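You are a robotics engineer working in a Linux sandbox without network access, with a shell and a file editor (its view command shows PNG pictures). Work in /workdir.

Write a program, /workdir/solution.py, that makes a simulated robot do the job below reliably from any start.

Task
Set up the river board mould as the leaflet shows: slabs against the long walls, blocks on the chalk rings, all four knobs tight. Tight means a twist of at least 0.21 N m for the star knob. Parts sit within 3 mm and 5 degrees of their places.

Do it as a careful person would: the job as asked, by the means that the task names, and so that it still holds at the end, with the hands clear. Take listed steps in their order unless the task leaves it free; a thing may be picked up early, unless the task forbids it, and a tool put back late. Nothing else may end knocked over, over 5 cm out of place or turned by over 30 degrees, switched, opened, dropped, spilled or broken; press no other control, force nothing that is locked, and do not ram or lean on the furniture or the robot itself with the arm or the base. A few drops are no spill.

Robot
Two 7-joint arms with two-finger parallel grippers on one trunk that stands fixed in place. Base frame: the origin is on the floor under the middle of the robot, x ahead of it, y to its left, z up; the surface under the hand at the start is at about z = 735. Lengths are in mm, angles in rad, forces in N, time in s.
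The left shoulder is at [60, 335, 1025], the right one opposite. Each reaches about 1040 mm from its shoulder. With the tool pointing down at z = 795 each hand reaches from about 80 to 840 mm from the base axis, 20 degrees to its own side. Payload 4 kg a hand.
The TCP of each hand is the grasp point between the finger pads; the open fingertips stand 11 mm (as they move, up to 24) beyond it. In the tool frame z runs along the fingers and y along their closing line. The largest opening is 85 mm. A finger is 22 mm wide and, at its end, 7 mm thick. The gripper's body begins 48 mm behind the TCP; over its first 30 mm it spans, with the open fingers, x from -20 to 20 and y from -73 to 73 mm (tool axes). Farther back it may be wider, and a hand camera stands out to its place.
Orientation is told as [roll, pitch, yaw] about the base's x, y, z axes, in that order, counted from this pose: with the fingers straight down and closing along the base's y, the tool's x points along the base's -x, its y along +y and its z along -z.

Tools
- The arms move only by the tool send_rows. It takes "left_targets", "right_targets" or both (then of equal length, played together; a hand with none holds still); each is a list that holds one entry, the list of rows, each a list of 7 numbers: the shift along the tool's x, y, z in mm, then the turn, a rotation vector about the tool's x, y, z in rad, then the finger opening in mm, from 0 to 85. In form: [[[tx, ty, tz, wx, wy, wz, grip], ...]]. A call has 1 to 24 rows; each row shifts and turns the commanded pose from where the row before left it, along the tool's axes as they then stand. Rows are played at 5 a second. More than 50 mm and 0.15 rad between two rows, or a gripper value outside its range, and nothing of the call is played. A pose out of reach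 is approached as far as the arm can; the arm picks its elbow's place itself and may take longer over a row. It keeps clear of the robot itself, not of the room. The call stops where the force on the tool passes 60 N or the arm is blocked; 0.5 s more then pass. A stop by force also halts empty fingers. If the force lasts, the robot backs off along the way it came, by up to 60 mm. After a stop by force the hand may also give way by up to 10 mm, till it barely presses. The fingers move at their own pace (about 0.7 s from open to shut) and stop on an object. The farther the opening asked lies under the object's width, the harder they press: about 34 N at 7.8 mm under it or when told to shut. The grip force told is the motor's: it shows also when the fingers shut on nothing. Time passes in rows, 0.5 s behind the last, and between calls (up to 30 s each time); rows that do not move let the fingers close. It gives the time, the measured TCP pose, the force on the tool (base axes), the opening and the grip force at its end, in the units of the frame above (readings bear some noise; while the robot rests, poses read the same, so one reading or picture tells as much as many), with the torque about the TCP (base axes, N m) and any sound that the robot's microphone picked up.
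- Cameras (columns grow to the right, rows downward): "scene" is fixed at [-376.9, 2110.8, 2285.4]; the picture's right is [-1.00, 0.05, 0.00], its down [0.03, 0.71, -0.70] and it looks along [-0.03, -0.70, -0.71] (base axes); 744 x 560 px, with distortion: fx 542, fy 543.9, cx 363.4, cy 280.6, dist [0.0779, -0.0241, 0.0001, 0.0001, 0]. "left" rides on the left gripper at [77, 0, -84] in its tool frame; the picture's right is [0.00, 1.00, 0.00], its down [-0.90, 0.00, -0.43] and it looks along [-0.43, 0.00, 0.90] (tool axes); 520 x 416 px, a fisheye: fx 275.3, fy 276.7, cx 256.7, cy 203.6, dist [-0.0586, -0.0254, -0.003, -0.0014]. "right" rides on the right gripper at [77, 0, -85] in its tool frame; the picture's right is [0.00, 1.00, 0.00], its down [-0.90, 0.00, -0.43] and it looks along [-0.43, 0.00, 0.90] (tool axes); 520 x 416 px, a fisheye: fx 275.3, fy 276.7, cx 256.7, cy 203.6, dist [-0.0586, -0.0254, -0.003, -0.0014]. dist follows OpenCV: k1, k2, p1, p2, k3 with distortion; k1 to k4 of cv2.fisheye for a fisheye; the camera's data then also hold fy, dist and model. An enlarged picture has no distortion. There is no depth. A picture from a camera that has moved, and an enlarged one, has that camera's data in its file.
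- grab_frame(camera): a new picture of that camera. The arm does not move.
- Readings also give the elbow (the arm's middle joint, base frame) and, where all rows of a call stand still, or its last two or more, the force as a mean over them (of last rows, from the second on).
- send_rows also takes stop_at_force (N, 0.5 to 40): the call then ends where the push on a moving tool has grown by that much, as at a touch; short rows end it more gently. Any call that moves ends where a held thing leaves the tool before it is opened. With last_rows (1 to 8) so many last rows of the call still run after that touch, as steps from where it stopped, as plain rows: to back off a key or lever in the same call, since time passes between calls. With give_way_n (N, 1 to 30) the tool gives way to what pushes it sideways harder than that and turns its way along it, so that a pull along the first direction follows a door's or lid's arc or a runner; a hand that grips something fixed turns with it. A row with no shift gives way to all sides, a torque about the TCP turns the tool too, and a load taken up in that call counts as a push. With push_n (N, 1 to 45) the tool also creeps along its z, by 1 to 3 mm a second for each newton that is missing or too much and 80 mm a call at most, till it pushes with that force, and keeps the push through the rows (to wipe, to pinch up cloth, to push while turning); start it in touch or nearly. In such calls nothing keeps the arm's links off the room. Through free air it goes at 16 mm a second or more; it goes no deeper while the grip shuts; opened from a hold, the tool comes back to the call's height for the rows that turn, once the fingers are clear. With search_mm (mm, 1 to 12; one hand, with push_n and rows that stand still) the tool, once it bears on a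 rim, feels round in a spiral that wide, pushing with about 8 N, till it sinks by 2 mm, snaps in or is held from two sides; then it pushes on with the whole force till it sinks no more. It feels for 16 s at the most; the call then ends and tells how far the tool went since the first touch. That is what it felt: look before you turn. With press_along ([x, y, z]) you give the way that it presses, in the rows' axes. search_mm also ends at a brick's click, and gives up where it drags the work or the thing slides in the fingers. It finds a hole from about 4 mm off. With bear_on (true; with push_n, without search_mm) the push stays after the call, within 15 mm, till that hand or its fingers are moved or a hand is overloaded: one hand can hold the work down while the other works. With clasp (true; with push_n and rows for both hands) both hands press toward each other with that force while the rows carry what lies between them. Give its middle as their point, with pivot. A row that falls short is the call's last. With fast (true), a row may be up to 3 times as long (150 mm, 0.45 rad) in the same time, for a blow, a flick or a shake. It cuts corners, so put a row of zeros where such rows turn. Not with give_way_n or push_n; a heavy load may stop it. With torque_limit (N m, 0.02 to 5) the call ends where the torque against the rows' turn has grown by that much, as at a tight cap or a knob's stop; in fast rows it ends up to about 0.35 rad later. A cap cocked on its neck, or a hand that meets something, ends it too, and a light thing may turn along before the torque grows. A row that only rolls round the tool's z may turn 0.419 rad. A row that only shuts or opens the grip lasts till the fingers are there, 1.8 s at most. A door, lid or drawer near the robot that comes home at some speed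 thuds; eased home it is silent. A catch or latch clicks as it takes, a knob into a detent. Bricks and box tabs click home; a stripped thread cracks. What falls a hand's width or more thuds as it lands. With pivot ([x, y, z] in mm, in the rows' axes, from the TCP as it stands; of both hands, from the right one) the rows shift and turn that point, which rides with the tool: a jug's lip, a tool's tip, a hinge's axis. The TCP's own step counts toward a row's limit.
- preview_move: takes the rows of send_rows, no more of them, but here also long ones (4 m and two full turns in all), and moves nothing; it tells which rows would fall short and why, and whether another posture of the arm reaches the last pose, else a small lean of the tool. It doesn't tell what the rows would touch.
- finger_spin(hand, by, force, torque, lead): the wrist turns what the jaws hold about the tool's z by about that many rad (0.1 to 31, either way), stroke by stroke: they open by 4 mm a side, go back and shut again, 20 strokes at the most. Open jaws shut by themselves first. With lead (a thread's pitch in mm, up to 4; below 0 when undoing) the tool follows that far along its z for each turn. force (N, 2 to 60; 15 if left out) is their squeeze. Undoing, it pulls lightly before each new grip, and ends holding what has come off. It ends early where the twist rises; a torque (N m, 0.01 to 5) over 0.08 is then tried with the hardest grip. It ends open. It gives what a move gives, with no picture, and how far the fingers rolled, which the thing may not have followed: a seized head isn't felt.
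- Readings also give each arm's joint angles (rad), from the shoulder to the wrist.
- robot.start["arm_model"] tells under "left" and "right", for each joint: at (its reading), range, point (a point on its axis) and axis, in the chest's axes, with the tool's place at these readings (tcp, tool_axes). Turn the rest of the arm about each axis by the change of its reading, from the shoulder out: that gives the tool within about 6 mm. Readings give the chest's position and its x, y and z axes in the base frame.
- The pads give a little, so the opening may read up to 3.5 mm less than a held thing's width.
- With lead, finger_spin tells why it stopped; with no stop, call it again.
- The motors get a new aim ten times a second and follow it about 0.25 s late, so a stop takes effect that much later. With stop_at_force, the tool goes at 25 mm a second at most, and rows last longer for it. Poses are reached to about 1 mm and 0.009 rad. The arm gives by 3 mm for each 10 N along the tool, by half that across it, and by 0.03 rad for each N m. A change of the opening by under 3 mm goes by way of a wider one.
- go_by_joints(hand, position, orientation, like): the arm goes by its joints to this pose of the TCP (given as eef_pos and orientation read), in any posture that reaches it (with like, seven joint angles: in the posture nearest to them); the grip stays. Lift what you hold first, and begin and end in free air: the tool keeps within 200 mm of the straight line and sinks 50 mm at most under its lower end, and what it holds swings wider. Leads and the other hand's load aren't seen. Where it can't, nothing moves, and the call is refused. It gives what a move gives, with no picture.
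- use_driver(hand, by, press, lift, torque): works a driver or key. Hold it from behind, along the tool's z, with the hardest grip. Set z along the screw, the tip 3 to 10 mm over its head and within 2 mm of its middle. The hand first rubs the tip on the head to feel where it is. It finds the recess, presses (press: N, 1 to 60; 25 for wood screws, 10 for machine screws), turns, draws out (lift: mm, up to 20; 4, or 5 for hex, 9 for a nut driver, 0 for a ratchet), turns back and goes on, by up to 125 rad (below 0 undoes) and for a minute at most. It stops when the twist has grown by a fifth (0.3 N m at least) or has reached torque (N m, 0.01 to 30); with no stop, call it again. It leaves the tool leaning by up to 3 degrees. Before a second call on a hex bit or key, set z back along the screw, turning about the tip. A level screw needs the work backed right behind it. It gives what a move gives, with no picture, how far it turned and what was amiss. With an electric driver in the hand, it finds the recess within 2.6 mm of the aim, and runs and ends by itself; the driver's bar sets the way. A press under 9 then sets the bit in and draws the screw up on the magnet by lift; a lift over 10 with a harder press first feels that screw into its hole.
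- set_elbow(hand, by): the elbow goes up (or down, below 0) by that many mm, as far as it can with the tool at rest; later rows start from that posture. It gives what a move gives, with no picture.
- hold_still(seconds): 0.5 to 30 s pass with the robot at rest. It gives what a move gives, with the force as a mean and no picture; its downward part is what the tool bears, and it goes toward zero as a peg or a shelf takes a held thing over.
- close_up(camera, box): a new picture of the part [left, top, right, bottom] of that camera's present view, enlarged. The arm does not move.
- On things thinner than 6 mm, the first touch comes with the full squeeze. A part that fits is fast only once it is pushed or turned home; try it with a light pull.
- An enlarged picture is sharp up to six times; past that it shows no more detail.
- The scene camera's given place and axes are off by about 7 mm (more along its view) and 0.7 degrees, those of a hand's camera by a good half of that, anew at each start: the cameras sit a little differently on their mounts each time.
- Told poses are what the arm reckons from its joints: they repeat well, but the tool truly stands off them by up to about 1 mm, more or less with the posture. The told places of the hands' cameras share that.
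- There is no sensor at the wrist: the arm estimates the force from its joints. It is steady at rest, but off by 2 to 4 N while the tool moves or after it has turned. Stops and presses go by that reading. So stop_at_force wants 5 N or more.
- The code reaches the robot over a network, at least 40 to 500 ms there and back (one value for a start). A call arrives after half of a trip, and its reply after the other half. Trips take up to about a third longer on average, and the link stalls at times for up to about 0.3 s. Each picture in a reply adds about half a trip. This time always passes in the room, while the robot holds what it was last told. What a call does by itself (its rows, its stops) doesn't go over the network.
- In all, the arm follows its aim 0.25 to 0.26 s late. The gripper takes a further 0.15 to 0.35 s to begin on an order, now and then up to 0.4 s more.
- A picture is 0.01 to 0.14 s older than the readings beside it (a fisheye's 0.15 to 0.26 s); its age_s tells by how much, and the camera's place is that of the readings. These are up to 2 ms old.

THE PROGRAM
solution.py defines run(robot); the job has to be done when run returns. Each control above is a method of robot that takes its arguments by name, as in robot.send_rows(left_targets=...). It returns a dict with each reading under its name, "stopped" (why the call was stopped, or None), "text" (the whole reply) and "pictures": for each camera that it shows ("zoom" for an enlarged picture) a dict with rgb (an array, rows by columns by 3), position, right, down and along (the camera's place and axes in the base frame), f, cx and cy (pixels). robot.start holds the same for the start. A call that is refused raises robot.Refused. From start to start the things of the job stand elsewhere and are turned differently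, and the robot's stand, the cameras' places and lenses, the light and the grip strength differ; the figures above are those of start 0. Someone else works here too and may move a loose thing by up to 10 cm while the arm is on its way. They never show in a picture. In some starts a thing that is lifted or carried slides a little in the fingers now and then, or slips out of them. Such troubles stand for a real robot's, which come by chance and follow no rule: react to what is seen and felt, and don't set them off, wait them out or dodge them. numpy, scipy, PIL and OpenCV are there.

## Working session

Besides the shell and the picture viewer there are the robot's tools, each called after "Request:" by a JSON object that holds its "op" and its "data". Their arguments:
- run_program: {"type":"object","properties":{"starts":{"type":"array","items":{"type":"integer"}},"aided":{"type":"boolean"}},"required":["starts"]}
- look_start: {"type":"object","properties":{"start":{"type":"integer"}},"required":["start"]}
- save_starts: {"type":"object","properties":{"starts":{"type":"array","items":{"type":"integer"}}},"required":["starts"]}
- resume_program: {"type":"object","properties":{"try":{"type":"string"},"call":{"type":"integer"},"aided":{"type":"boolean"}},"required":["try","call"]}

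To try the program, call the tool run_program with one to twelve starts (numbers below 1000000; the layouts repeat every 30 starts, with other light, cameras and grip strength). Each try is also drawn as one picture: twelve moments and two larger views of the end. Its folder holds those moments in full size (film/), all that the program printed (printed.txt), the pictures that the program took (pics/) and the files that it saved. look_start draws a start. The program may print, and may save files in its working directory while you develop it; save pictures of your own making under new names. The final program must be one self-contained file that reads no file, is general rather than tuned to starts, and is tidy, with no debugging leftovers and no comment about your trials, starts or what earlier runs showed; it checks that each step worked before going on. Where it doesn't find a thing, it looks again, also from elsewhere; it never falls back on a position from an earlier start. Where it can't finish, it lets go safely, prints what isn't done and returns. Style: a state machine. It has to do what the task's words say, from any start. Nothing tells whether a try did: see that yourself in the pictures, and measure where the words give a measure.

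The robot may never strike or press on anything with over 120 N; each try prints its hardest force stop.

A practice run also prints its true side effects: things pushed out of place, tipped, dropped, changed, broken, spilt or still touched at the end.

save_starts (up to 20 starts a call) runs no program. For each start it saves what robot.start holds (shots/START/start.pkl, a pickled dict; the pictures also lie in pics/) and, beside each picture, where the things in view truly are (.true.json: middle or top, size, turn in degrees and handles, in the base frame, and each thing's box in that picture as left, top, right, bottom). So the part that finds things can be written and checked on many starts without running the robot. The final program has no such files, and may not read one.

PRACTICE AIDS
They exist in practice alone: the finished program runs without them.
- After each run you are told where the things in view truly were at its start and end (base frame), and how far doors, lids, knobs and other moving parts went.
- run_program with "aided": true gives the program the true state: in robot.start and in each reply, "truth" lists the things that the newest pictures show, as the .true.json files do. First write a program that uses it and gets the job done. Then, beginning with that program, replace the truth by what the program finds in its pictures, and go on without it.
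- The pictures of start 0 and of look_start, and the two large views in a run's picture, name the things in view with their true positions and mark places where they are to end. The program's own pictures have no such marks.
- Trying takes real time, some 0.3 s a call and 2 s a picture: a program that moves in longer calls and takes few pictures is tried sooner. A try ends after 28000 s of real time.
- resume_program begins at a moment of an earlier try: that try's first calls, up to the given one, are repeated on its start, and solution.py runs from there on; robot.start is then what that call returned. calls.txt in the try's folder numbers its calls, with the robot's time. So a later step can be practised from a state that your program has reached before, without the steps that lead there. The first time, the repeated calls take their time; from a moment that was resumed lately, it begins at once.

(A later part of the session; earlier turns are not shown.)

```bash
cd /workdir && cat src/h_plan.py
```

```text
# ---------------------------------------------------------------- planning how a part is held and moved

SAFE_Z, NEAREST_X = 850.0, 260.0
SLAB_STANDOFF = 17.5
PAD_BITE = 6.0
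DRAG_GAP, DRAG_LAG, DRAG_DEPTH = 40.0, 1.5, 3.5


class Hold:
    """A way to hold a part across its width: this far from its middle, leaning about the line of closing."""

    def __init__(self, kind, flip, offset, lean, depth):
        low, high = kind.span(offset)
        self.lean, self.width = lean, high - low
        corner = PAD_BITE * math.cos(math.radians(lean)) + 11 * abs(math.sin(math.radians(lean)))
        height = max(kind.height / 2 - depth + PAD_BITE, 2 + corner - kind.height / 2)
        pinch = frame([offset, (low + high) / 2, height], about(EZ, flip) @ about(EY, lean) @ TOOL_DOWN)
        self.pose = pinch @ frame((PAD_BITE - tip_reach(self.width)) * EZ)
        self.cost = 25 * (offset / kind.length) ** 2 + abs(lean) / 25 + (lean / 30) ** 2 + 0.5 * (depth < kind.depths[0])


@functools.lru_cache(None)
def holds(kind):
    if kind.round:
        return [Hold(kind, 0, 0, lean, kind.depths[0]) for lean in (-20, -10, 0, 10, 15, 20, 30, 45, 60)]
    offsets = np.linspace(-1, 1, 13) * min(kind.length / 2 - 10, 90)
    return [Hold(kind, *choice) for choice in itertools.product((0, 180), offsets, (-20, -10, 0, 10, 20, 30, 40), kind.depths)]


def carrying_height(kind):
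    """How high a part's underside is carried, so that it clears the studs even after a slide and a swing."""
    return SAFE_Z + 8 + 0.16 * kind.length


def lifted(tool, kind, pose):
    """The tool's pose when it holds the part that was at this pose high enough to carry it."""
    return shifted(tool, max(0.0, carrying_height(kind) - carry(pose, kind.hull)[:, 2].min()) * EZ)


def with_tips_at(tool, gap, height):
    """The tool's pose, raised if need be until no part of the gripper is under a height."""
    return shifted(tool, max(0.0, height - carry(tool, gripper_points(round(gap)))[:, 2].min()) * EZ)


def top_of(part):
    return carry(part.pose, part.kind.hull)[:, 2].max()


def cramp(play, wanted):
    """The cost of having fewer mm of play than wanted."""
    return 0.35 * max(0.0, wanted - play) ** 2 if play > 0 else math.inf


class Strokes:
    """The angles between which an arm can turn a knob that stands at a pose; it turns from high to low."""

    def __init__(self, arm, hold, pose):
        self.arm, self.hold = arm, hold
        angles = arm.middle_yaw(pose @ hold.pose) + np.arange(-150, 151, 10)
        easy = [(angle, arm.strain(self.tool(pose[:3, 3], angle)) < 1.6) for angle in angles]
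        runs = [[angle for angle, _ in run] for able, run in itertools.groupby(easy, lambda entry: entry[1]) if able]
        self.low, *_, self.high = max(runs + [[0.0]], key=len) * 2
        self.cost = 400 / (self.high - self.low) if self.high - self.low >= 100 else math.inf

    def tool(self, place, angle):
        return frame(place, about(EZ, angle)) @ self.hold.pose


Drop = collections.namedtuple("Drop", "cost slot target tool opening strokes")
Plan = collections.namedtuple("Plan", "cost arm part hold held tool opening drop")
Drag = collections.namedtuple("Drag", "cost arm tools goal")
NO_DROP = Drop(math.inf, *[None] * 5)


def landing(slot, target):
    """Where a part is let go. A slab stays a finger's thickness off its wall."""
    return target @ frame(SLAB_STANDOFF * EY) if slot and slot.kind is SLAB else target


def plan_drop(arm, kind, hold, goals, relief):
    """The cheapest way to put a part, held like this, at one of the goals (slot or None, pose)."""
    options = []
    for slot, target in goals:
        target, strokes = landing(slot, target), None
        ways = spun(target, *kind.spins)
        if slot and hold.lean > 30 + 10 * (not kind.round):
            continue
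        if slot and kind is KNOB:
            strokes = Strokes(arm, hold, shifted(target, 35 * EZ))
            ways = [frame(target[:3, 3], about(EZ, strokes.high))]
        for way in ways:
            tool = way @ hold.pose
            cost = strokes.cost if strokes else arm.strain(tool) + arm.strain(lifted(tool, kind, way))
            options.append(Drop(cost + 0.001 * size(arm.to_wrist(tool)), slot, target, tool, None, strokes))
    best = NO_DROP
    for option in sorted(options, key=lambda option: option.cost):
        if option.cost >= best.cost:
            break
        room = relief.room(option.tool, hold.width)
        opening = hold.width + 2 * np.clip(room - 1, 2, 6)
        best = min(best, option._replace(cost=option.cost + cramp(room, 4), opening=opening), key=lambda drop: drop.cost)
    return best


def plan_move(bench, arms, parts, goals, skews=(0,)):
    """The cheapest way for one of the arms to take one of the parts, all of a kind, to one of the goals, or None."""
    kind, emptied = parts[0].kind, bench.relief(*parts)
    around = functools.cache(bench.relief)
    drops = functools.cache(lambda arm, hold: plan_drop(arm, kind, hold, goals, emptied))
    options = []
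    for part, hold, spin, skew in itertools.product(parts, holds(kind), kind.spins, skews):
        tool = part.pose @ frame(rot=about(EZ, spin) @ about(EX, skew)) @ hold.pose
        if tool[2, 2] < -0.7 and abs(tool[2, 1]) < (0.14 if part.tilt > 30 else 0.45):
            cost = hold.cost + (skew / 6) ** 2 + 4 * (1 + tool[2, 2]) + 20 * max(0.0, 0.52 - part.rating)
            cost += 0.8 * (kind is KNOB and spin % 60 > 0)
            held = inverse(hold.pose) @ frame(rot=about(EZ, -spin))
            for arm in arms:
                distance, angle = apart(arm.tool, tool)
                strain = arm.strain(tool) + arm.strain(lifted(tool, kind, part.pose))
                options.append(Plan(cost + strain + distance / 1000 + angle / 500, arm, part, hold, held, tool, None, None))
    best = Plan(math.inf, *[None] * 7)
    for option in sorted(options, key=lambda option: option.cost):
        if option.cost >= best.cost:
            break
        drop = drops(option.arm, option.hold)
        if option.cost + drop.cost < best.cost:
            width = option.hold.width
            play, spare = max((min(spare, around(option.part).room(option.tool, width + 2 * spare) + 0.5), spare)
                              for spare in (8, 6, 4, 3, 2, 1))
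            option = option._replace(cost=option.cost + drop.cost + cramp(play, 5), opening=width + 2 * spare, drop=drop)
            best = min(best, option, key=lambda plan: plan.cost)
    if best.part is None and len(skews) == 1 and not kind.round:
        return plan_move(bench, arms, parts, goals, (-10, -6, 6, 10))
    return best if best.part else None


def free_spots(bench, part, count=5):
    """Poses on the board where a part can stand with room for the fingers all round it, handiest first."""
    kind, relief = part.kind, bench.relief(part)
    half = np.array([kind.length / 2 + (24 if kind.round else 4), kind.width / 2 + 24])
    footprint = np.c_[np.mgrid[-1:1:41j, -1:1:15j].reshape(2, -1).T * half, np.zeros(41 * 15)]
    spots = []
    for x, y, yaw in itertools.product(range(-140, 141, 10), range(-340, 341, 10), (0,) if kind.round else (0, 90)):
        pose = bench.board @ frame([x, y, kind.height / 2], about(EZ, yaw))
        if relief.under(carry(pose, footprint), 3).max() < BOARD_Z + 1 and relief.under(carry(pose, kind.hull)).min() > BOARD_Z - 1:
            spots.append(pose)
    chosen = []
    for pose in sorted(spots, key=lambda pose: size(pose[:2, 3] - (450, 0))):
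        if len(chosen) < count and all(apart(pose, other)[0] > 70 or apart(pose, other)[1] > 45 for other in chosen):
            chosen.append(pose)
    return chosen


def plan_detour(bench, arms, part, goals):
    """A move of a part to a free spot from which it can go on to one of the goals, if there are any; or None."""
    plans = []
    for spot in free_spots(bench, part):
        plan = plan_move(bench, arms, [part], [(None, spot)])
        if plan and goals:
            lying, part.pose = part.pose, spot
            onward = plan_move(bench, arms, [part], goals)
            part.pose = lying
            plan = onward and plan._replace(cost=plan.cost + onward.cost)
        if plan:
            plans.append(plan)
    return min(plans, key=lambda plan: plan.cost, default=None)


def plan_next(bench, arms, parts):
    """The best move for one of the parts: straight to a place in the mould or, where that is hard, to a free spot."""
    goals = bench.goals(parts[0].kind)
    upright = [part for part in parts if part.tilt < 30]
    direct = plan_move(bench, arms, upright, goals) if upright else None
    if direct and (direct.cost < 7.5 or direct.part.moved_aside):
        return direct
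    plans = [plan_detour(bench, arms, part, goals) for part in parts]
    return min(filter(None, plans + [direct]), key=lambda plan: plan.cost, default=None)


def over_part(plan):
    """The tool's pose before a grasp: backed off upward, square to the line of closing."""
    way = unit(EZ - plan.tool[2, 1] * plan.tool[:3, 1])
    rise = with_tips_at(plan.tool, plan.opening, max(top_of(plan.part) + 15, 812))[2, 3] - plan.tool[2, 3]
    return shifted(plan.tool, way * rise / way[2])


def squared(pose, tool, held):
    """A part's pose once the pads have shut on it and turned it square to them, as it is meant to be held."""
    actual = inverse(tool) @ pose
    swung = turn_of(actual[:3, :3] @ held[:3, :3].T)[1]
    return tool @ frame([actual[0, 3], held[1, 3], actual[2, 3]], turn(swung * EY) @ held[:3, :3])


def lies_in_mould(slab, target):
    """Whether a slab lies flat in the mould, from where it can be slid to its place."""
    x, y, z = carry(inverse(target), slab.place)
    return abs(x) < 5 and -2 < y < 30 and abs(z) < 3 and slab.tilt < 3 and apart(slab.pose, target)[1] < 12


def plan_drag(bench, arms, part, goals):
    """How to slide a flat part through some poses with the fingertips pressed on its top; or None."""
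    relief, options = bench.relief(part), []
    for arm, yaw, aside, lean in itertools.product(arms, (90, 270), (-3, 3, -7, 7), (0, -12, 12, -24, 24)):
        reach = tip_reach(DRAG_GAP) + 11 * abs(math.tan(math.radians(lean)))
        touch = frame([0, aside, part.kind.height / 2], about(EZ, yaw) @ about(EY, lean) @ TOOL_DOWN) @ frame(-reach * EZ)
        tools = [pose @ touch for pose in [part.pose] + goals]
        cost = sum(map(arm.strain, tools + [shifted(tools[0], 70 * EZ)])) + abs(lean) / 20 + abs(aside) / 10
        cost += sum(apart(arm.tool, tools[0])) / 300
        if cost < math.inf:
            options.append(Drag(cost + cramp(min(relief.room(tool, DRAG_GAP) for tool in tools), 3), arm, tools, goals[-1]))
    return min((option for option in options if option.cost < math.inf), key=lambda option: option.cost, default=None)


def plan_slab_drag(bench, arms, slab):
    """The drag that brings a slab which lies in the mould against its wall; or None. It aims a little beyond."""
    for _, target in bench.goals(SLAB):
        if lies_in_mould(slab, target):
            beyond = DRAG_LAG * unit((target[:3, 3] - slab.place) * [1, 1, 0]) - target[:3, 1]
            drag = plan_drag(bench, arms, slab, [shifted(target, beyond)])
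            return drag and drag._replace(goal=target)
    return None


def plan_freeing(bench, arms, part):
    """A drag, lengthwise and then sideways, that takes a flat part away from what hems it in; or None."""
    relief, lying = bench.relief(part), part.pose
    for along, aside in itertools.product((0, 60, -60, 120, -120, 190, -190), (17, -17, 35, -35, 0)):
        goals = [lying @ frame([along, 0, 0]), lying @ frame([along, aside, 0])]
        swept = np.vstack([carry(part_way(a, b, share), part.kind.cloud[::20])
                           for a, b in zip([lying] + goals, goals) for share in (0.4, 0.7, 1.0)])
        if (relief.under(swept) < swept[:, 2].min() + 2).all() and swept[:, 0].min() > NEAREST_X:
            drag, part.pose = plan_drag(bench, arms, part, goals), goals[-1]
            onward = drag and plan_move(bench, arms, [part], bench.goals(part.kind))
            part.pose = lying
            if onward and onward.cost < 8:
                return drag
    return None


def route(arm, goal, relief, lowest=SAFE_Z, load=np.zeros((0, 3))):
    """Waypoints that take the gripper, and the points of its load, over everything to a goal."""
    points = np.vstack([gripper_points(round(arm.gap))[::5], load])

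    def over(pose, height):
        return shifted(pose, max(0.0, height - carry(pose, points)[:, 2].min()) * EZ)

    def faults(waypoints):
        poses = arm.path(waypoints, 46.0)[len(arm.path(waypoints[:1], 46.0)):len(arm.path(waypoints[:-1], 46.0))]
        touching = [(cloud[:, 2] < relief.under(cloud, 7) + 5).any() for cloud in (carry(pose, points) for pose in poses)]
        return sum(touching) + sum(arm.strain(pose) == math.inf for pose in poses)

    routes = []
    for height in (lowest, lowest + 35, lowest + 70):
        up, down = over(arm.aim, height), over(goal, height)
        hubs = [frame([450, np.clip(pose[1, 3], -200, 200), max(up[2, 3], down[2, 3])], pose[:3, :3]) for pose in (up, down)]
        for waypoints in ([up, down, goal], [up, *hubs, down, goal]):
            routes.append((faults(waypoints), waypoints))
            if not routes[-1][0]:
                return waypoints
    return min(routes, key=lambda entry: entry[0])[1]
```

```bash
cd /workdir && cat src/a_geom.py src/b_view.py src/d_parts.py
```

```text
# ---------------------------------------------------------------- rigid frames

EX, EY, EZ = np.eye(3)
TOOL_DOWN = np.diag([-1.0, 1.0, -1.0])
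LATTICE = np.array(list(itertools.product(np.linspace(-1, 1, 5), repeat=3)))


def turn(vector):
    """Rotation matrix of a rotation vector."""
    return Rotation.from_rotvec(np.array(vector, float)).as_matrix()


def turn_of(rot):
    return Rotation.from_matrix(rot).as_rotvec()


def about(axis, degrees):
    return turn(np.asarray(axis) * math.radians(degrees))


def frame(place=(0, 0, 0), rot=None):
    pose = np.eye(4)
    pose[:3, 3] = place
    if rot is not None:
        pose[:3, :3] = rot
    return pose


def inverse(pose):
    return frame(-pose[:3, :3].T @ pose[:3, 3], pose[:3, :3].T)


def carry(pose, points):
    return np.asarray(points, float) @ pose[:3, :3].T + pose[:3, 3]


def shifted(pose, by):
    return frame(pose[:3, 3] + by, pose[:3, :3])


def unit(vectors):
    vectors = np.asarray(vectors, float)
    return vectors / (np.linalg.norm(vectors, axis=-1, keepdims=True) + 1e-12)


def size(vector):
    return float(np.linalg.norm(vector))


def angle_between(a, b):
    return math.degrees(math.acos(np.clip(unit(a) @ unit(b), -1, 1)))


def apart(a, b):
    """The distance and the angle in degrees between two poses."""
    return size(a[:3, 3] - b[:3, 3]), math.degrees(size(turn_of(a[:3, :3].T @ b[:3, :3])))


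def part_way(a, b, share):
    return frame(a[:3, 3] + share * (b[:3, 3] - a[:3, 3]), turn(share * turn_of(b[:3, :3] @ a[:3, :3].T)) @ a[:3, :3])


def heading(vector):
    return math.degrees(math.atan2(vector[1], vector[0]))


def wrapped(degrees, period=360.0):
    return (degrees + period / 2) % period - period / 2


def swing(a, b):
    """The least rotation that takes direction a to direction b."""
    return turn(unit(np.cross(a, b)) * math.radians(angle_between(a, b)))


def pointing_down(place, yaw):
    return frame(place, about(EZ, yaw) @ TOOL_DOWN)


def box_between(low, high, pose=None):
    """An oriented box: its pose and its half sizes."""
    low, high = np.minimum(low, high).astype(float), np.maximum(low, high).astype(float)
    middle = frame((low + high) / 2)
    return (middle if pose is None else pose @ middle), (high - low) / 2


def placed(boxes, pose):
    return [(pose @ middle, half) for middle, half in boxes]


def hidden_by(boxes, eye, points, margin=0.0):
    """Which of the points lie behind one of the boxes, seen from the eye."""
    hidden = np.zeros(len(points), bool)
    for middle, half in boxes:
        start = (eye - middle[:3, 3]) @ middle[:3, :3]
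        way = (points - eye) @ middle[:3, :3] + 1e-9
        a, b = (-half - margin - start) / way, (half + margin - start) / way
        enter, leave = np.minimum(a, b).max(1), np.maximum(a, b).min(1)
        hidden |= (enter < leave) & (leave > 0) & (enter < 1 - 3.0 / np.linalg.norm(way, axis=1))
    return hidden


def ramp(values, low, high):
    return np.clip((values - low) / (high - low), 0, 1)


# ---------------------------------------------------------------- pictures

class View:
    """One picture of a hand camera, with the state of that hand when it was taken."""

    def __init__(self, picture, arm):
        self.arm, self.lens = arm, {k: v for k, v in picture.items() if k != "rgb"}
        self.rgb = cv2.GaussianBlur(np.asarray(picture["rgb"], np.float32), (0, 0), 0.6)
        self.tool = told_camera(picture) @ inverse(arm.told_mount)
        self.gap = arm.gap
        self.clear = self.clear_pixels()

    @property
    def camera(self):
        return self.tool @ self.arm.mount

    @property
    def eye(self):
        return self.camera[:3, 3]

    def tint(self):
        """Red over green and blue over green as logarithms, and the brightness, all free of the camera's cast."""
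        rgb = self.rgb / self.arm.white / np.percentile(self.rgb.mean(2)[self.clear > 0], 75) + 0.04
        return np.float32([np.log(rgb[..., 0] / rgb[..., 1]), np.log(rgb[..., 2] / rgb[..., 1]), rgb.mean(2)])

    def clear_pixels(self):
        """1 where the picture shows the room, 0 on its border and on the gripper."""
        v, u = np.indices(self.rgb.shape[:2])
        clear = np.zeros(u.shape, np.uint8)
        clear[4:-4, 4:-4] = 1
        if self.lens.get("model") == "fisheye":
            clear[np.hypot(u - self.lens["cx"], v - self.lens["cy"]) > 0.92 * self.lens["f"]] = 0
        for middle, half in gripper_boxes(self.gap)[:-1]:
            corners = carry(inverse(self.arm.mount) @ middle, LATTICE * (half + 1.5))
            for y in (-0.75, -0.25, 0.25, 0.75):
                pixels = project(self.lens, corners[(np.abs(LATTICE[:, 1] - y) < 0.3) & (corners[:, 2] > 5)])
                cv2.fillConvexPoly(clear, cv2.convexHull(np.round(pixels).astype(np.int32)), 0)
        return clear.astype(np.float32)

    def pixels(self, points):
        return project(self.lens, carry(inverse(self.camera), points))

    def shows(self, pixels):
        return self.sample(pixels, self.clear) > 0.99

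    def sample(self, pixels, image=None):
        flat = np.asarray(pixels, np.float32).reshape(-1, 2)
        count = len(flat)
        flat = np.resize(flat, (count // 1024 + 1, 1024, 2))
        image = self.rgb if image is None else image
        values = cv2.remap(image, flat, None, cv2.INTER_LINEAR, borderMode=cv2.BORDER_REPLICATE)
        return values.reshape(-1, *image.shape[2:])[:count].reshape(*pixels.shape[:-1], *image.shape[2:])


def told_camera(picture):
    u, _, v = np.linalg.svd(np.array([picture["right"], picture["down"], picture["along"]]).T)
    return frame(picture["position"], u @ v)


def project(lens, points):
    """Pixel indices of points given in the camera's own frame."""
    x, y, z = points[..., 0], points[..., 1], points[..., 2]
    if lens.get("model") == "fisheye":
        radius = np.hypot(x, y) + 1e-9
        angle = np.minimum(np.arctan2(radius, z), 1.3)
        k, square = lens["dist"], angle * angle
        scale = angle * (1 + square * (k[0] + square * (k[1] + square * (k[2] + square * k[3])))) / radius
    else:
        scale = 1 / np.maximum(z, 1e-3)
    return np.stack([lens["cx"] - 0.5 + lens["f"] * x * scale,
                     lens["cy"] - 0.5 + lens.get("fy", lens["f"]) * y * scale], -1)


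# ---------------------------------------------------------------- the kit and the gripper, in mm

TABLE_Z, BOARD_Z, PLATE_Z = 735.0, 753.0, 769.0
STUD_X, STUD_Y, STUD_HEIGHT = 68.0, 55.0, 61.0
STUDS = [(sx * STUD_X, sy * STUD_Y) for sy in (-1, 1) for sx in (-1, 1)]
GROOVE_Y, RECESS_Y, RECESS_DEPTH = 108.0, -152.0, 3.0
PLATE_OUTLINE, PLATE_MIDDLE = rectangle(-85, 85, -175, 135), np.array([0.0, -20.0, 0.0])
BOARD_OUTLINE = rectangle(-165, 165, -375, 375)
TUB_LENGTH, TUB_WIDTH, TUB_Z, CLOTH_Z = 310.0, 240.0, 820.0, 765.0
SLAB_BACK, RING_Y = -23.0, -5.0
LIVE_EDGE = [(100, 15.3), (90, 17.5), (80, 19.3), (70, 20.7), (60, 21.3), (50, 21.5), (40, 22.3), (30, 24.0),
             (20, 25.3), (10, 25.3), (0, 24.0), (-10, 21.0), (-20, 17.0), (-30, 14.3), (-40, 14.0), (-50, 14.7),
             (-60, 15.3), (-80, 15.5), (-100, 15.3)]
FINGER_THICKNESS = 14.0


def tip_reach(gap):
    """How far the fingertips stand beyond the TCP at an opening."""
    return min(24.3, math.sqrt(56.9 ** 2 - (gap / 2 - 5.4) ** 2) - 32.1)


def gripper_boxes(gap):
    """The gripper, the wrist and the camera as boxes in the tool frame; the first four are the fingers."""
    tip, half = tip_reach(gap), gap / 2
    sided = [([-11, half, tip - 38], [11, half + 7.5, tip]),
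             ([-9, half + 7, tip - 38], [9, half + FINGER_THICKNESS, tip - 5]),
             ([-19.5, half, tip - 56], [19.5, half + 16, tip - 38]),
             ([-14, half + 10, tip - 56], [14, half + 28, tip - 38]),
             ([-19.5, min(half, 8), -90], [19.5, 61 + 0.15 * gap, tip - 56])]
    boxes = [box_between(np.multiply(low, [1, s, 1]), np.multiply(high, [1, s, 1]))
             for low, high in sided for s in (-1, 1)]
    return boxes + [box_between([-32, -42, -100], [32, 42, -60.5]), box_between([-46, -46, -300], [46, 46, -100])]


@functools.lru_cache(None)
def gripper_points(gap):
    """Points on the gripper, its wrist and its camera; all but the fingers are taken a little larger."""
    points = []
    for index, (middle, half) in enumerate(gripper_boxes(gap) + [box_between([40, -16, -118], [100, 16, -74])]):
        half = half + (0 if index < 4 else 2)
        step = 3 if index < 4 else 5 if index < 10 else 12
        grid = np.stack(np.meshgrid(*[np.linspace(-h, h, math.ceil(2 * h / step) + 1) for h in half]), -1).reshape(-1, 3)
        points.append(carry(middle, grid[np.isclose(np.abs(grid), half).any(1)]))
    return np.vstack(points)


def plate_edges(studs_from=3.0):
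    studs = [uprights(circle(2.8, x, y), studs_from, STUD_HEIGHT - 3, 2.5) for x, y in STUDS]
    return np.vstack([rim(PLATE_OUTLINE, 0, 1, 8, sign=-1), mark(circle(17, 0, RECESS_Y), 0, 1, sign=1)] + studs)


def long_wall_marks():
    return [mark(circle(4, x, 0, 16), 20 * up, up, weight=2) for x in (-STUD_Y, STUD_Y) for up in (-1, 1)]


def slab_marks():
    return [mark(circle(radius, x, RING_Y), 11, 1, sign)
            for x in (-STUD_Y, STUD_Y) for radius, sign in ((13.0, 1), (14.3, -1))]


def bar_marks():
    return [mark(circle(4.3, x, 0, 20), 5 * up, up, sign=1) for x in (-STUD_X, STUD_X) for up in (-1, 1)]


def knob_marks():
    return [mark(circle(6.8), 10, 1, sign=-1, weight=2), mark(circle(3.4, count=16), 10, 1, sign=1, weight=2),
            mark(circle(3.2, count=16), -10, -1, sign=1)]


def level_marks():
    return [mark(circle(3.7, count=16), 7.5, 1, sign=-1), mark(circle(7.2), 7.5, 1, sign=-1),
            mark(circle(7.7), 7.5, 1, sign=1)]


def grooved_outline():
    notches = [(sx * x, y) for sx in (1, -1) for x, y in [(115, 8), (115, 3), (101, 3), (101, 8)][::sx]]
    return np.array([(-125, -8), (125, -8), (125, 8)] + notches + [(-125, 8)], float)


def star_outline():
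    angles = np.arange(72) * np.pi / 36
    radii = 14.95 - 1.35 * np.cos(6 * angles)
    return np.c_[radii * np.cos(angles), radii * np.sin(angles)]


def tub_outline(length, width, corner=30.0):
    arc = circle(corner, count=24)
    return arc + np.sign(arc + 1e-3 * np.roll(arc, -1, 0)) * [length / 2 - corner, width / 2 - corner]


def tub_edges():
    return np.vstack([mark(tub_outline(TUB_LENGTH - 7, TUB_WIDTH - 7, 26), 0, 1, 1, 8),
                      mark(tub_outline(TUB_LENGTH, TUB_WIDTH), 0, 1, -1, 8)])


def is_red(red, blue, light):
    return ramp(red + blue / 2, 0.2, 0.38)


def is_walnut(red, blue, light):
    return ramp(red + blue / 2, 0.04, 0.1) * ramp(red + blue / 2, 0.42, 0.3)


def is_blue(red, blue, light):
    return ramp(blue - red, 0.3, 0.6)


def is_green(red, blue, light):
    return ramp(blue, -0.25, -0.5) * ramp(red, 0, -0.08)


def is_pine(red, blue, light):
    return ramp(red - blue, 0.14, 0.24) * ramp(np.abs(red + blue / 2), 0.12, 0.06)


def is_grey(red, blue, light):
    return ramp(np.abs(red) + np.abs(blue), 0.28, 0.14)


def is_black(red, blue, light):
    brass = ramp(blue, -0.3, -0.45) * ramp(red, -0.03, 0.05)
    dark = ramp(light - 0.8 * np.minimum(blue, 0), 0.8, 0.4)
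    return np.maximum(brass, dark * ramp(np.abs(red) + np.maximum(blue, 0), 0.26, 0.16))


class Kind:
    """A sort of part: prisms (outline, low, high) with marks on them, and a colour.

    It looks the same after a turn of `period` degrees, and the fingers reach down its sides by one of `depths`.
    """

    def __init__(self, name, prisms, colour, marks, period, depths, edge_radius=1.0):
        self.name, self.colour, self.depths = name, colour, depths
        self.spins = range(0, 360, period)
        self.cloud = np.vstack([surface_points(*layer) for layer in prisms])
        low, high = self.cloud.min(0), self.cloud.max(0)
        self.length, self.width, self.height = np.round(high - low, 1)
        self.hull = (low + high) / 2 + LATTICE * (high - low) / 2
        self.round = self.length < 40
        step = 1.5 if self.round else 4.0
        self.body = np.vstack([prism(*layer, step) for layer in prisms])
        self.body[:, 18] = edge_radius
        self.edges = np.vstack([self.body, *marks])
        self.box = box_between(low * 0.8, high * 0.8) if self.round else box_between(low, high)

    @property
    def seated_edges(self):
        """The edges to go by in the mould, where studs stand in the holes of the long walls."""
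        return self.body if self is LONG_WALL else self.edges

    def span(self, offset):
        """Where the two pads meet the part when they close across it this far from its middle."""
        across = self.cloud[np.abs(self.cloud[:, 0] - offset) < 11, 1]
        return across.min(), across.max()


LONG_WALL = Kind("long wall", [(grooved_outline(), -20, 20)], is_red, long_wall_marks(), 360, (27, 18))
SHORT_WALL = Kind("short wall", [(rectangle(-64, 64, -6, 6), -20, 20)], is_red, (), 180, (27, 18))
SLAB = Kind("slab", [(np.array([(-100, SLAB_BACK), (100, SLAB_BACK)] + LIVE_EDGE), -11, 11)], is_walnut,
            slab_marks(), 360, (14, 8))
BLOCK = Kind("block", [(circle(12, count=48), -9, 9)], is_blue, (), 15, (13,), 2.0)
BAR = Kind("clamp bar", [(rectangle(-86, 86, -12, 12), -5, 5)], is_grey, bar_marks(), 180, (8,))
KNOB = Kind("knob", [(star_outline(), 1, 10), (circle(9), -10, 1)], is_black, knob_marks(), 15, (13,), 2.5)
LEVEL = Kind("spirit level", [(circle(16, count=48), -7.5, 7)], is_green, level_marks(), 15, (10,))
KIT = {LONG_WALL: 2, SHORT_WALL: 2, SLAB: 2, BLOCK: 4, BAR: 2, KNOB: 4, LEVEL: 1}


class Slot:
    """A place that the leaflet shows, in the plate's frame. What guides the part in rises `entry` above it."""

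    def __init__(self, name, kind, place, yaw, entry):
        self.name, self.kind, self.entry = f"{name} {kind.name}".strip(), kind, entry
        self.pose = frame(place, about(EZ, yaw))


SIDES, ENDS = {"near": -1, "far": 1}, {"right": -1, "left": 1}
CORNERS = {f"{side} {end}": (x, y) for side, x in SIDES.items() for end, y in ENDS.items()}
LEAFLET = ([Slot(name, LONG_WALL, (STUD_X * x, 0, 20), 90 * x, STUD_HEIGHT) for name, x in SIDES.items()]
           + [Slot(name, SHORT_WALL, (0, GROOVE_Y * y, 20), 0, 40) for name, y in ENDS.items()]
           + [Slot(name, SLAB, (37 * x, 0, 11), 90 * x, 40) for name, x in SIDES.items()]
           + [Slot(name, BLOCK, (42 * x, STUD_Y * y, 31), 0, 0) for name, (x, y) in CORNERS.items()]
           + [Slot(name, BAR, (0, STUD_Y * y, 45), 0, 21) for name, y in ENDS.items()]
           + [Slot(name, KNOB, (STUD_X * x, STUD_Y * y, 60), 0, 11) for name, (x, y) in CORNERS.items()]
           + [Slot("", LEVEL, (0, RECESS_Y, 7.5 - RECESS_DEPTH), 0, RECESS_DEPTH)])
```

```bash
cd /workdir && cat src/c_edges.py src/e_find.py
```

```text
# ---------------------------------------------------------------- edge models and their fit

SHARP, ROUND = 0, 1
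EDGE_REDUNDANCY = 8.0


def edge_rows(points, tangents, face_a, face_b, outward, kind=SHARP, sign=0, weight=1.0):
    """Edge samples as rows. Sign is +1 where the picture is brighter outside; the last column is the edge's radius."""
    columns = [np.broadcast_to(c, points.shape) for c in (points, tangents, face_a, face_b, outward)]
    return np.hstack(columns + [np.tile([kind, sign, weight, 1.0], (len(points), 1))])


def along_outline(outline, step):
    """Points, tangents and outward normals along an anticlockwise polygon."""
    corners = np.c_[outline, np.zeros(len(outline))]
    sides = np.roll(corners, -1, 0) - corners
    lengths = np.linalg.norm(sides, axis=1)
    counts = np.ceil(lengths / step).astype(int)
    which = np.repeat(np.arange(len(sides)), counts)
    share = np.concatenate([(np.arange(n) + 0.5) / n for n in counts])
    tangents = unit(sides[which])
    return corners[which] + sides[which] * share[:, None], tangents, np.cross(tangents, EZ)


def rim(outline, z, up, step=5.0, sign=0, weight=1.0):
    """The edge between a level face, looking up or down, and the sides under its outline."""
    points, tangents, normals = along_outline(outline, step)
    return edge_rows(points + z * EZ, tangents, up * EZ, normals, normals + up * EZ, SHARP, sign, weight)


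def mark(outline, z, up, sign=0, step=5.0, weight=1.0):
    """The outline of a hole or of a printed patch in a level face."""
    points, tangents, normals = along_outline(outline, step)
    return edge_rows(points + z * EZ, tangents, up * EZ, up * EZ, normals, SHARP, sign, weight)


def uprights(outline, low, high, step=5.0, sign=0, weight=1.0):
    """The upright edges of a prism; those of a rounded side only show as its contour."""
    corners = np.c_[outline, np.zeros(len(outline))]
    after = np.cross(unit(np.roll(corners, -1, 0) - corners), EZ)
    count = max(2, round((high - low) / step))
    heights = (low + (high - low) * (np.arange(count) + 0.5) / count)[:, None] * EZ
    return np.vstack([edge_rows(corner + heights, EZ, a, b, a + b, SHARP if a @ b < 0.5 else ROUND, sign, weight)
                      for corner, a, b in zip(corners, np.roll(after, 1, 0), after) if np.cross(a, b)[2] > 0])


def prism(outline, low, high, step=5.0):
    return np.vstack([rim(outline, high, 1, step), rim(outline, low, -1, step), uprights(outline, low, high, step)])


def surface_points(outline, low, high, step=1.2):
    """Points that cover a prism."""
    border = along_outline(outline, step)[0]
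    grid = np.mgrid[border[:, 0].min():border[:, 0].max():step, border[:, 1].min():border[:, 1].max():step]
    face = [[*p, 0] for p in grid.reshape(2, -1).T if cv2.pointPolygonTest(np.float32(outline), tuple(p), False) > 0]
    heights = np.linspace(low, high, math.ceil((high - low) / step) + 1)
    return np.vstack([border + z * EZ for z in heights] + [face + z * EZ for z in (low, high)])


def circle(radius, x=0.0, y=0.0, count=36):
    angles = np.arange(count) * 2 * np.pi / count
    return np.c_[x + radius * np.cos(angles), y + radius * np.sin(angles)]


def rectangle(x0, x1, y0, y1):
    return np.array([[x0, y0], [x1, y0], [x1, y1], [x0, y1]], float)


def visible_edges(view, edges, pose, blockers=()):
    """The edge samples that a view shows: their rows, places, tangents and search directions."""
    eye = (view.eye - pose[:3, 3]) @ pose[:3, :3]
    rays = unit(eye - edges[:, :3])
    a, b = (rays * edges[:, 6:9]).sum(1), (rays * edges[:, 9:12]).sum(1)
    edges = edges[np.where(edges[:, 15] == ROUND, a * b <= 0, np.maximum(a, b) > 0.12)]
    points = carry(pose, edges[:, :3])
    keep = view.shows(view.pixels(points))
    keep[keep] = ~hidden_by(blockers, view.eye, points[keep])
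    edges, points = edges[keep], points[keep]
    tangents = edges[:, 3:6] @ pose[:3, :3].T
    across = unit(np.cross(tangents, points - view.eye))
    across *= np.where((across * (edges[:, 12:15] @ pose[:3, :3].T)).sum(1) < 0, -1, 1)[:, None]
    return edges, points - across * rounding(edges, eye, across @ pose[:3, :3])[:, None], tangents, across


def rounding(edges, eye, across):
    """How far inward each edge shows because it is slightly rounded, as a contour or between two faces in view."""
    a, b = edges[:, 6:9], edges[:, 9:12]
    corner = ((a + b) * across).sum(1)
    contour = ((eye - edges[:, :3]) * a).sum(1) * ((eye - edges[:, :3]) * b).sum(1) < 0
    return edges[:, 18] * ((a * b).sum(1) < 0.5) * np.where(contour, corner - 1, 0.29 * corner)


def find_edges(view, edges, pose, reach, blockers=()):
    """Search across each visible edge sample. Gives places, directions, offsets, strengths and noise in mm."""
    edges, points, tangents, across = visible_edges(view, edges, pose, blockers)
    if not len(points):
        return points, across, np.zeros(0), np.zeros(0), np.zeros(0), edges
    pixels = view.pixels(points)
    per_mm = view.pixels(points + across) - pixels
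    scale = np.linalg.norm(per_mm, axis=1)
    lengthwise = unit(view.pixels(points + tangents) - pixels)
    reach = np.maximum(reach * scale, 1.6)
    half = min(60, math.ceil(reach.max() / 0.6))
    step = reach / half
    offsets = step[:, None] * np.arange(-half - 1, half + 2)
    line = pixels[:, None] + offsets[..., None] * unit(per_mm)[:, None]
    colours = sum(view.sample(line + side * lengthwise[:, None]) for side in (-1.2, 0, 1.2)) / 3
    slope = np.gradient(np.log(colours + 25), axis=1) / step[:, None, None]
    sign = edges[:, 16:17]
    response = np.linalg.norm(slope, axis=2) * ((sign == 0) | (sign * slope.sum(2) > 0))
    inner = response[:, 1:-1]
    peaks = (inner >= response[:, :-2]) & (inner > response[:, 2:])
    merit = peaks * np.sqrt(inner) * np.exp(-0.7 * (offsets[:, 1:-1] / reach[:, None]) ** 2)
    rows, best = np.arange(len(points)), merit.argmax(1) + 1
    strength = np.clip((response[rows, best] - 0.012) / 0.04, 0, 1) * (merit.max(1) > 0)
    found = offsets[rows, best] + step * crest_near(np.linalg.norm(np.gradient(colours, axis=1), axis=2), best)
    return points, across, found / scale, strength, np.hypot(0.45 / scale, 0.12), edges


def crest_near(profiles, index):
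    """How far from an index, to a fraction, each profile has its nearest crest."""
    rows = np.arange(len(profiles))
    around = np.clip(index[:, None] + np.arange(-1, 2), 1, profiles.shape[1] - 2)
    top = around[rows, profiles[rows[:, None], around].argmax(1)]
    before, peak, after = (profiles[rows, top + k] for k in (-1, 0, 1))
    return top - index + np.clip(0.5 * (before - after) / np.minimum(before - 2 * peak + after, -1e-9), -0.7, 0.7)


def twist_rows(points, directions, centre):
    """How far each point moves along its direction for a small shift and turn about the centre."""
    return np.hstack([directions, np.cross(points - centre, directions)])


def robust_step(rows, offsets, weights, noise, spread, prior, pull):
    """Least squares with outliers weighted down, against a prior (information matrix, wanted step)."""
    step = np.zeros(rows.shape[1])
    for tolerance in (spread, spread / 2, spread / 3, spread / 4):
        misfit = (offsets - rows @ step) / np.maximum(noise, tolerance)
        weighted = rows.T * (weights / noise ** 2 / (1 + misfit ** 2) ** 2)
        step = np.linalg.solve(weighted @ rows + prior, weighted @ offsets + prior @ pull)
    return step


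def stiffness(shift, tilt, axes=np.eye(3)):
    """A prior from the play in mm and degrees along and about the given axes."""
    play = np.r_[np.broadcast_to(shift, 3), np.radians(np.broadcast_to(tilt, 3))]
    both = np.kron(np.eye(2), axes)
    return both @ np.diag(EDGE_REDUNDANCY / play ** 2) @ both.T


def fit_pose(edges, pose, views, reaches, prior, blockers=()):
    """Move a model onto its edges in the views. Gives the pose and the share of its edges that were found."""
    anchor = pose
    if not views:
        return pose, 0.0
    for reach in reaches:
        found = [find_edges(view, edges, pose, reach, blockers) for view in views]
        points, across, offsets, strength, noise, rows = (np.concatenate(part) for part in zip(*found))
        if len(points) < 8:
            return pose, 0.0
        pull = np.r_[anchor[:3, 3] - pose[:3, 3], turn_of(anchor[:3, :3] @ pose[:3, :3].T)]
        terms = twist_rows(points, across, pose[:3, 3])
        step = robust_step(terms, offsets, strength * rows[:, 17], noise, reach, prior, pull)
        pose = frame(pose[:3, 3] + step[:3], turn(step[3:]) @ pose[:3, :3])
    return pose, share_found(offsets - terms @ step, strength, noise, rows)


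def edges_as_seen(edges, pose, view, blockers):
    """The edges that a view shows of a model at a known pose, each moved to where it shows."""
    _, across, offsets, strength, _, rows = find_edges(view, edges, pose, 1.5, blockers)
    rows[:, :3] += across * offsets[:, None] @ pose[:3, :3]
    return rows[strength > 0.5]


def fit_mount(arm, edges, pose, views, reaches):
    """Fit the camera's place on the hand together with the pose of a level model that all the views show."""
    prior = block_diag(stiffness(5.0, 0.5), stiffness([20, 20, 0.05], [0.02, 0.02, 5]))
    for reach in reaches:
        terms, found = [], []
        for view in views:
            points, across, *rest = find_edges(view, edges, pose, reach)
            on_hand = -twist_rows(points, across, view.eye) @ np.kron(np.eye(2), view.camera[:3, :3])
            terms.append(np.hstack([on_hand, twist_rows(points, across, pose[:3, 3])]))
            found.append(rest)
        offsets, strength, noise, rows = (np.concatenate(part) for part in zip(*found))
        back = inverse(arm.mount) @ arm.told_mount
        pull = np.r_[back[:3, 3], turn_of(back[:3, :3]), 0, 0, PLATE_Z - pose[2, 3], turn_of(swing(pose[:3, 2], EZ))]
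        step = robust_step(np.vstack(terms), offsets, strength * rows[:, 17], np.hypot(noise, 0.25), reach, prior, pull)
        arm.mount = arm.mount @ frame(step[:3], turn(step[3:6]))
        pose = frame(pose[:3, 3] + step[6:9], turn(step[9:]) @ pose[:3, :3])
    return pose, share_found(offsets - np.vstack(terms) @ step, strength, noise, rows)


def share_found(misfit, strength, noise, rows):
    close = np.exp(-0.5 * (misfit / (0.25 + 1.3 * noise)) ** 2)
    return float((close * strength) @ rows[:, 17] / rows[:, 17].sum())


# ---------------------------------------------------------------- finding things in pictures

class Chart:
    """A level grid over a part of the table, onto which pictures are laid."""

    def __init__(self, views, low, high, cell):
        self.views, self.cell = views, cell
        self.xy = np.stack(np.meshgrid(np.arange(low[0], high[0], cell), np.arange(low[1], high[1], cell),
                                       indexing="ij"), -1)

    def layers(self, images, z, slant=1.35):
        """The images as they fall on the level z, and where each of them tells something."""
        points = np.dstack([self.xy, np.full(self.xy.shape[:2], z)])
        layers, seen = [], []
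        for view, image in zip(self.views, images):
            pixels = view.pixels(points)
            layers.append(view.sample(pixels, image))
            seen.append(view.shows(pixels) & (np.linalg.norm(self.xy - view.eye[:2], axis=2) < slant * (view.eye[2] - z)))
        return np.array(layers), np.array(seen)

    def coloured(self, colour, z):
        """How well the pictures agree that something of this colour lies at the level z."""
        return agreed(*self.layers([colour(*view.tint) for view in self.views], z))

    def share(self, colour, z):
        """The share of the pictures that show this colour at the level z."""
        layers, seen = self.layers([colour(*view.tint) for view in self.views], z)
        return (layers * seen).sum(0) / np.maximum(seen.sum(0), 1)

    def stencil(self, length, width, yaw, band):
        """A turned rectangle (with no width, a disc) and the band round it, each summing to one."""
        reach = math.ceil((math.hypot(length, width) / 2 + 1.5 * band) / self.cell)
        offsets = np.moveaxis(np.mgrid[-reach:reach + 1, -reach:reach + 1], 0, -1) * self.cell @ about(EZ, yaw)[:2, :2]
        out = (np.abs(offsets) - [length / 2, width / 2]).max(2) if width else np.linalg.norm(offsets, axis=2) - length / 2
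        inside = np.clip(0.5 - out / self.cell, 0, 1)
        around = np.clip(0.5 - (out - band) / self.cell, 0, 1) - inside
        return np.float32(inside / inside.sum()), np.float32(around / around.sum())

    def peaks(self, score, least, apart):
        """The cells where the score is highest within a distance, best first."""
        tops = (score > least) & (score >= cv2.dilate(score, np.ones([2 * round(apart / self.cell) + 1] * 2, np.uint8)))
        return sorted(map(tuple, np.argwhere(tops)), key=lambda cell: -score[cell])

    def patches(self, image, length, width, least, band=8.0):
        """Where a patch of this size stands out in the image: score, place and yaw, best first."""
        yaws = np.arange(0, 180, math.degrees(min(0.1, 12 / length))) if width else [0.0]
        scores = np.array([spread_over(image, np.subtract(*self.stencil(length, width, yaw, band))) for yaw in yaws])
        score, best = scores.max(0), scores.argmax(0)
        return [(score[cell], self.xy[cell], yaws[best[cell]]) for cell in self.peaks(score, least, 12)]


def agreed(layers, seen):
    count = seen.sum(0)
    mean = (layers * seen).sum(0) / np.maximum(count, 1)
    return np.float32((mean + np.where(seen, layers, 1).min(0) * (count > 0)) / 2)


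def spread_over(image, stencil):
    return cv2.filter2D(np.float32(image), -1, stencil, borderType=cv2.BORDER_CONSTANT)


def spot_plate(views):
    """The pose of the white plate on the wooden board, roughly, or None."""
    chart = Chart(views, (150, -550), (950, 550), 5.0)
    warmth = [np.log((view.rgb[..., 0] + 10) / (view.rgb[..., 2] + 10)) for view in views]
    layers, seen = chart.layers(warmth, PLATE_Z, 3.0)
    layers -= np.array([np.percentile(layer[where], 30) for layer, where in zip(layers, seen)])[:, None, None]
    share = seen / np.maximum(seen.sum(0), 1)
    white = (np.exp(-(layers / 0.17) ** 2) * share).sum(0) + 0.6 * ~seen.any(0)
    wood = (np.exp(-((layers - 0.42) / 0.2) ** 2) * share).sum(0)
    best, pose = 0.12, None
    for yaw in np.arange(-90, 90, 3.0):
        inside, around = chart.stencil(170, 310, yaw, 20)
        score = spread_over(white, inside) ** 3 * spread_over(wood, around)
        cell = np.unravel_index(score.argmax(), score.shape)
        if score[cell] > best:
            best, pose = score[cell], frame([*chart.xy[cell], PLATE_Z], about(EZ, yaw)) @ frame(-PLATE_MIDDLE)
    return pose


def fit_camera(arm, plate, views):
    """Set the arm's camera mount and white balance from views of the plate. Gives the plate's pose and the fit."""
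    fits = []
    for shift in ((0, 0, 0), (0, 12, 0), (0, -12, 0), (10, 0, 0), (-10, 0, 0)):
        arm.mount = arm.told_mount
        pose, _ = fit_mount(arm, rim(PLATE_OUTLINE, 0, 1, 8, sign=-1), plate @ frame(shift), views, (12, 10, 8, 6, 4, 3, 2))
        fits.append((*fit_mount(arm, plate_edges(), pose, views, (2, 1.5, 1.5, 1, 1, 1)), arm.mount))
        if fits[-1][1] > 0.85:
            break
    pose, quality, arm.mount = max(fits, key=lambda fit: fit[1])
    for view in views:
        view.clear = view.clear_pixels()
    arm.white = white_of(views, pose)
    return pose, quality


def white_of(views, plate):
    """The colour that the white plate has in these views."""
    points = carry(plate, [[x, y, 0] for x in range(-50, 51, 10) for y in range(-120, 121, 10)])
    colours = np.vstack([view.sample(view.pixels(points))[view.shows(view.pixels(points))] for view in views])
    colours = colours[colours.max(1) <= max(245, np.percentile(colours.max(1), 10))]
    return np.median(colours / colours.mean(1, keepdims=True), 0)


def best_views(views, place, count=5):
    """The views that show a place from nearest and most steeply."""
    showing = [view for view in views if view.shows(view.pixels(place[None]))[0]]
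    return sorted(showing, key=lambda view: size(view.eye - place) ** 2 / (view.eye[2] - place[2]))[:count]


def colour_match(kind, pose, views, blockers=()):
    """The share of a part's upper side that has its colour in the views."""
    points = carry(pose, kind.cloud[::len(kind.cloud) // 150] * 0.75)
    shares = []
    for view in views:
        pixels = view.pixels(points)
        clear = view.shows(pixels) & ~hidden_by(blockers, view.eye, points)
        shares.append(kind.colour(*view.sample(pixels[clear], np.dstack(view.tint)).T))
    shares = np.concatenate(shares + [[]])
    return float(shares.mean()) if len(shares) else 0.0


def bar_guesses(chart):
    """Poses of bars from pairs of dark holes in bright grey."""
    levels = np.arange(TABLE_Z + 10, PLATE_Z + 16, 6.0)
    around = chart.stencil(13, 0, 0, 3)[1]
    ring = np.uint8(around > around.max() / 2)
    scores = []
    for z in levels:
        light, seen = chart.layers([cv2.GaussianBlur(view.tint[2], (0, 0), 1) for view in chart.views], z, 1.0)
        contrast = np.array([np.clip(1 - (layer + 0.1) / (cv2.erode(layer, ring) + 0.1), 0, 1) for layer in light])
        scores.append(agreed(contrast, seen) * ramp(spread_over(chart.coloured(is_grey, z), around), 0.4, 0.8))
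    score, best = np.max(scores, 0), np.argmax(scores, 0)
    holes = [(score[cell], np.r_[chart.xy[cell], levels[best[cell]]]) for cell in chart.peaks(score, 0.1, 8)[:30]]
    pairs = [(min(s, t), a, b) for (s, a), (t, b) in itertools.combinations(holes, 2) if abs(size(a - b) - 2 * STUD_X) < 7]
    return [frame((a + b) / 2 - BAR.height / 2 * EZ, swing(unit((a - b) * [1, 1, 0]), a - b) @ about(EZ, heading(a - b)))
            for _, a, b in sorted(pairs, key=lambda pair: -pair[0])[:6]]


def guesses(kind, chart):
    """Rough poses at which an upright part of this kind may lie, best first."""
    if kind is BAR:
        return bar_guesses(chart)
    found = []
    length, width = (kind.length - 2, 0) if kind.round else (kind.length, min(kind.width, 42))
    for floor in (BOARD_Z, TABLE_Z + 3, PLATE_Z + 10):
        image = chart.coloured(kind.colour, floor + kind.height - (4 if kind.round else 0))
        found += [(score, frame([*xy, floor + kind.height / 2], about(EZ, yaw)))
                  for score, xy, yaw in chart.patches(image, length, width, 0.15 if kind is KNOB else 0.3)[:KIT[kind] + 4]]
    return [pose for _, pose in sorted(found, key=lambda entry: -entry[0])]


def best_fit(kind, starts, views, blockers, prior, reach=6.0, edges=None):
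    """Fit a part from several first guesses. Gives the best pose and how well edges and colour agree with it."""
    edges = kind.edges if edges is None else edges
    rough = [fit_pose(edges, start, views, reach * np.array([1, 0.7, 0.45, 0.3]), prior, blockers) for start in starts]
    rough.sort(key=lambda fit: -fit[1] * (0.3 + colour_match(kind, fit[0], views, blockers)))
    fine = [fit_pose(edges, pose, views, (1.5, 1.0, 1.0), prior, blockers) for pose, _ in rough[:3]]
    rated = [(pose, share * ramp(colour_match(kind, pose, views, blockers), 0.2, 0.6)) for pose, share in fine]
    return max(rated, key=lambda fit: fit[1])


def grooves_sorted(kind, pose, views):
    """The pose, turned end for end if it is a long wall's and the views show the grooves on its other side."""
    if kind is not LONG_WALL:
        return pose
    x, y, z = kind.edges[:, :3].T
    grooves = kind.edges[(np.abs(np.abs(x) - GROOVE_Y) < 7.1) & (y > 2) & (y < 7.9) & (z > 19.9)]
    ways = spun(pose, 0, 180)
    this, other = (fit_pose(grooves, way, views, (1.5, 1.0), stiffness(0.3, 0.01))[1] for way in ways)
    return ways[other > this + 0.15]


def spun(pose, *angles):
    return [pose @ frame(rot=about(EZ, angle)) for angle in angles]


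def upright_starts(kind, guess):
    return spun(guess, *{SLAB: (0, 180), KNOB: (0, 20, 40)}.get(kind, (0,)))


def tipped_starts(kind, place):
    """Poses of a round part that lies on its rim."""
    return [frame(place + 15 * EZ, about(EZ, yaw) @ about(EY, tilt) @ about(EZ, spin))
            for yaw in range(0, 360, 30) for tilt in (90, 55) for spin in ((0, 30) if kind is KNOB else (0,))]


def regions(chart, image, least_area):
    """The enclosing rectangles (pose, length, width) of the large connected regions of an image, largest first."""
    mask = cv2.morphologyEx(np.uint8(image > 0.4), cv2.MORPH_OPEN, np.ones((3, 3), np.uint8))
    outlines = cv2.findContours(mask, cv2.RETR_EXTERNAL, cv2.CHAIN_APPROX_NONE)[0]
    found = []
    for outline in sorted(outlines, key=cv2.contourArea, reverse=True):
        if cv2.contourArea(outline) * chart.cell ** 2 > least_area:
            middle, sides, yaw = cv2.minAreaRect(np.float32(chart.xy[outline[:, 0, 1], outline[:, 0, 0]]))
            found.append((frame([*middle, 0], about(EZ, yaw)), *sides))
    return found


def slide_onto(edges, starts, views, reach):
    """Fit a level outline from several first guesses. Gives the best pose and the share of edges found."""
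    prior = stiffness([50, 50, 0.05], [0.01, 0.01, 20])
    return max((fit_pose(edges, start, views, reach * np.array([1, 0.7, 0.5, 0.3, 0.2, 0.12]), prior)
                for start in starts), key=lambda fit: fit[1])
```

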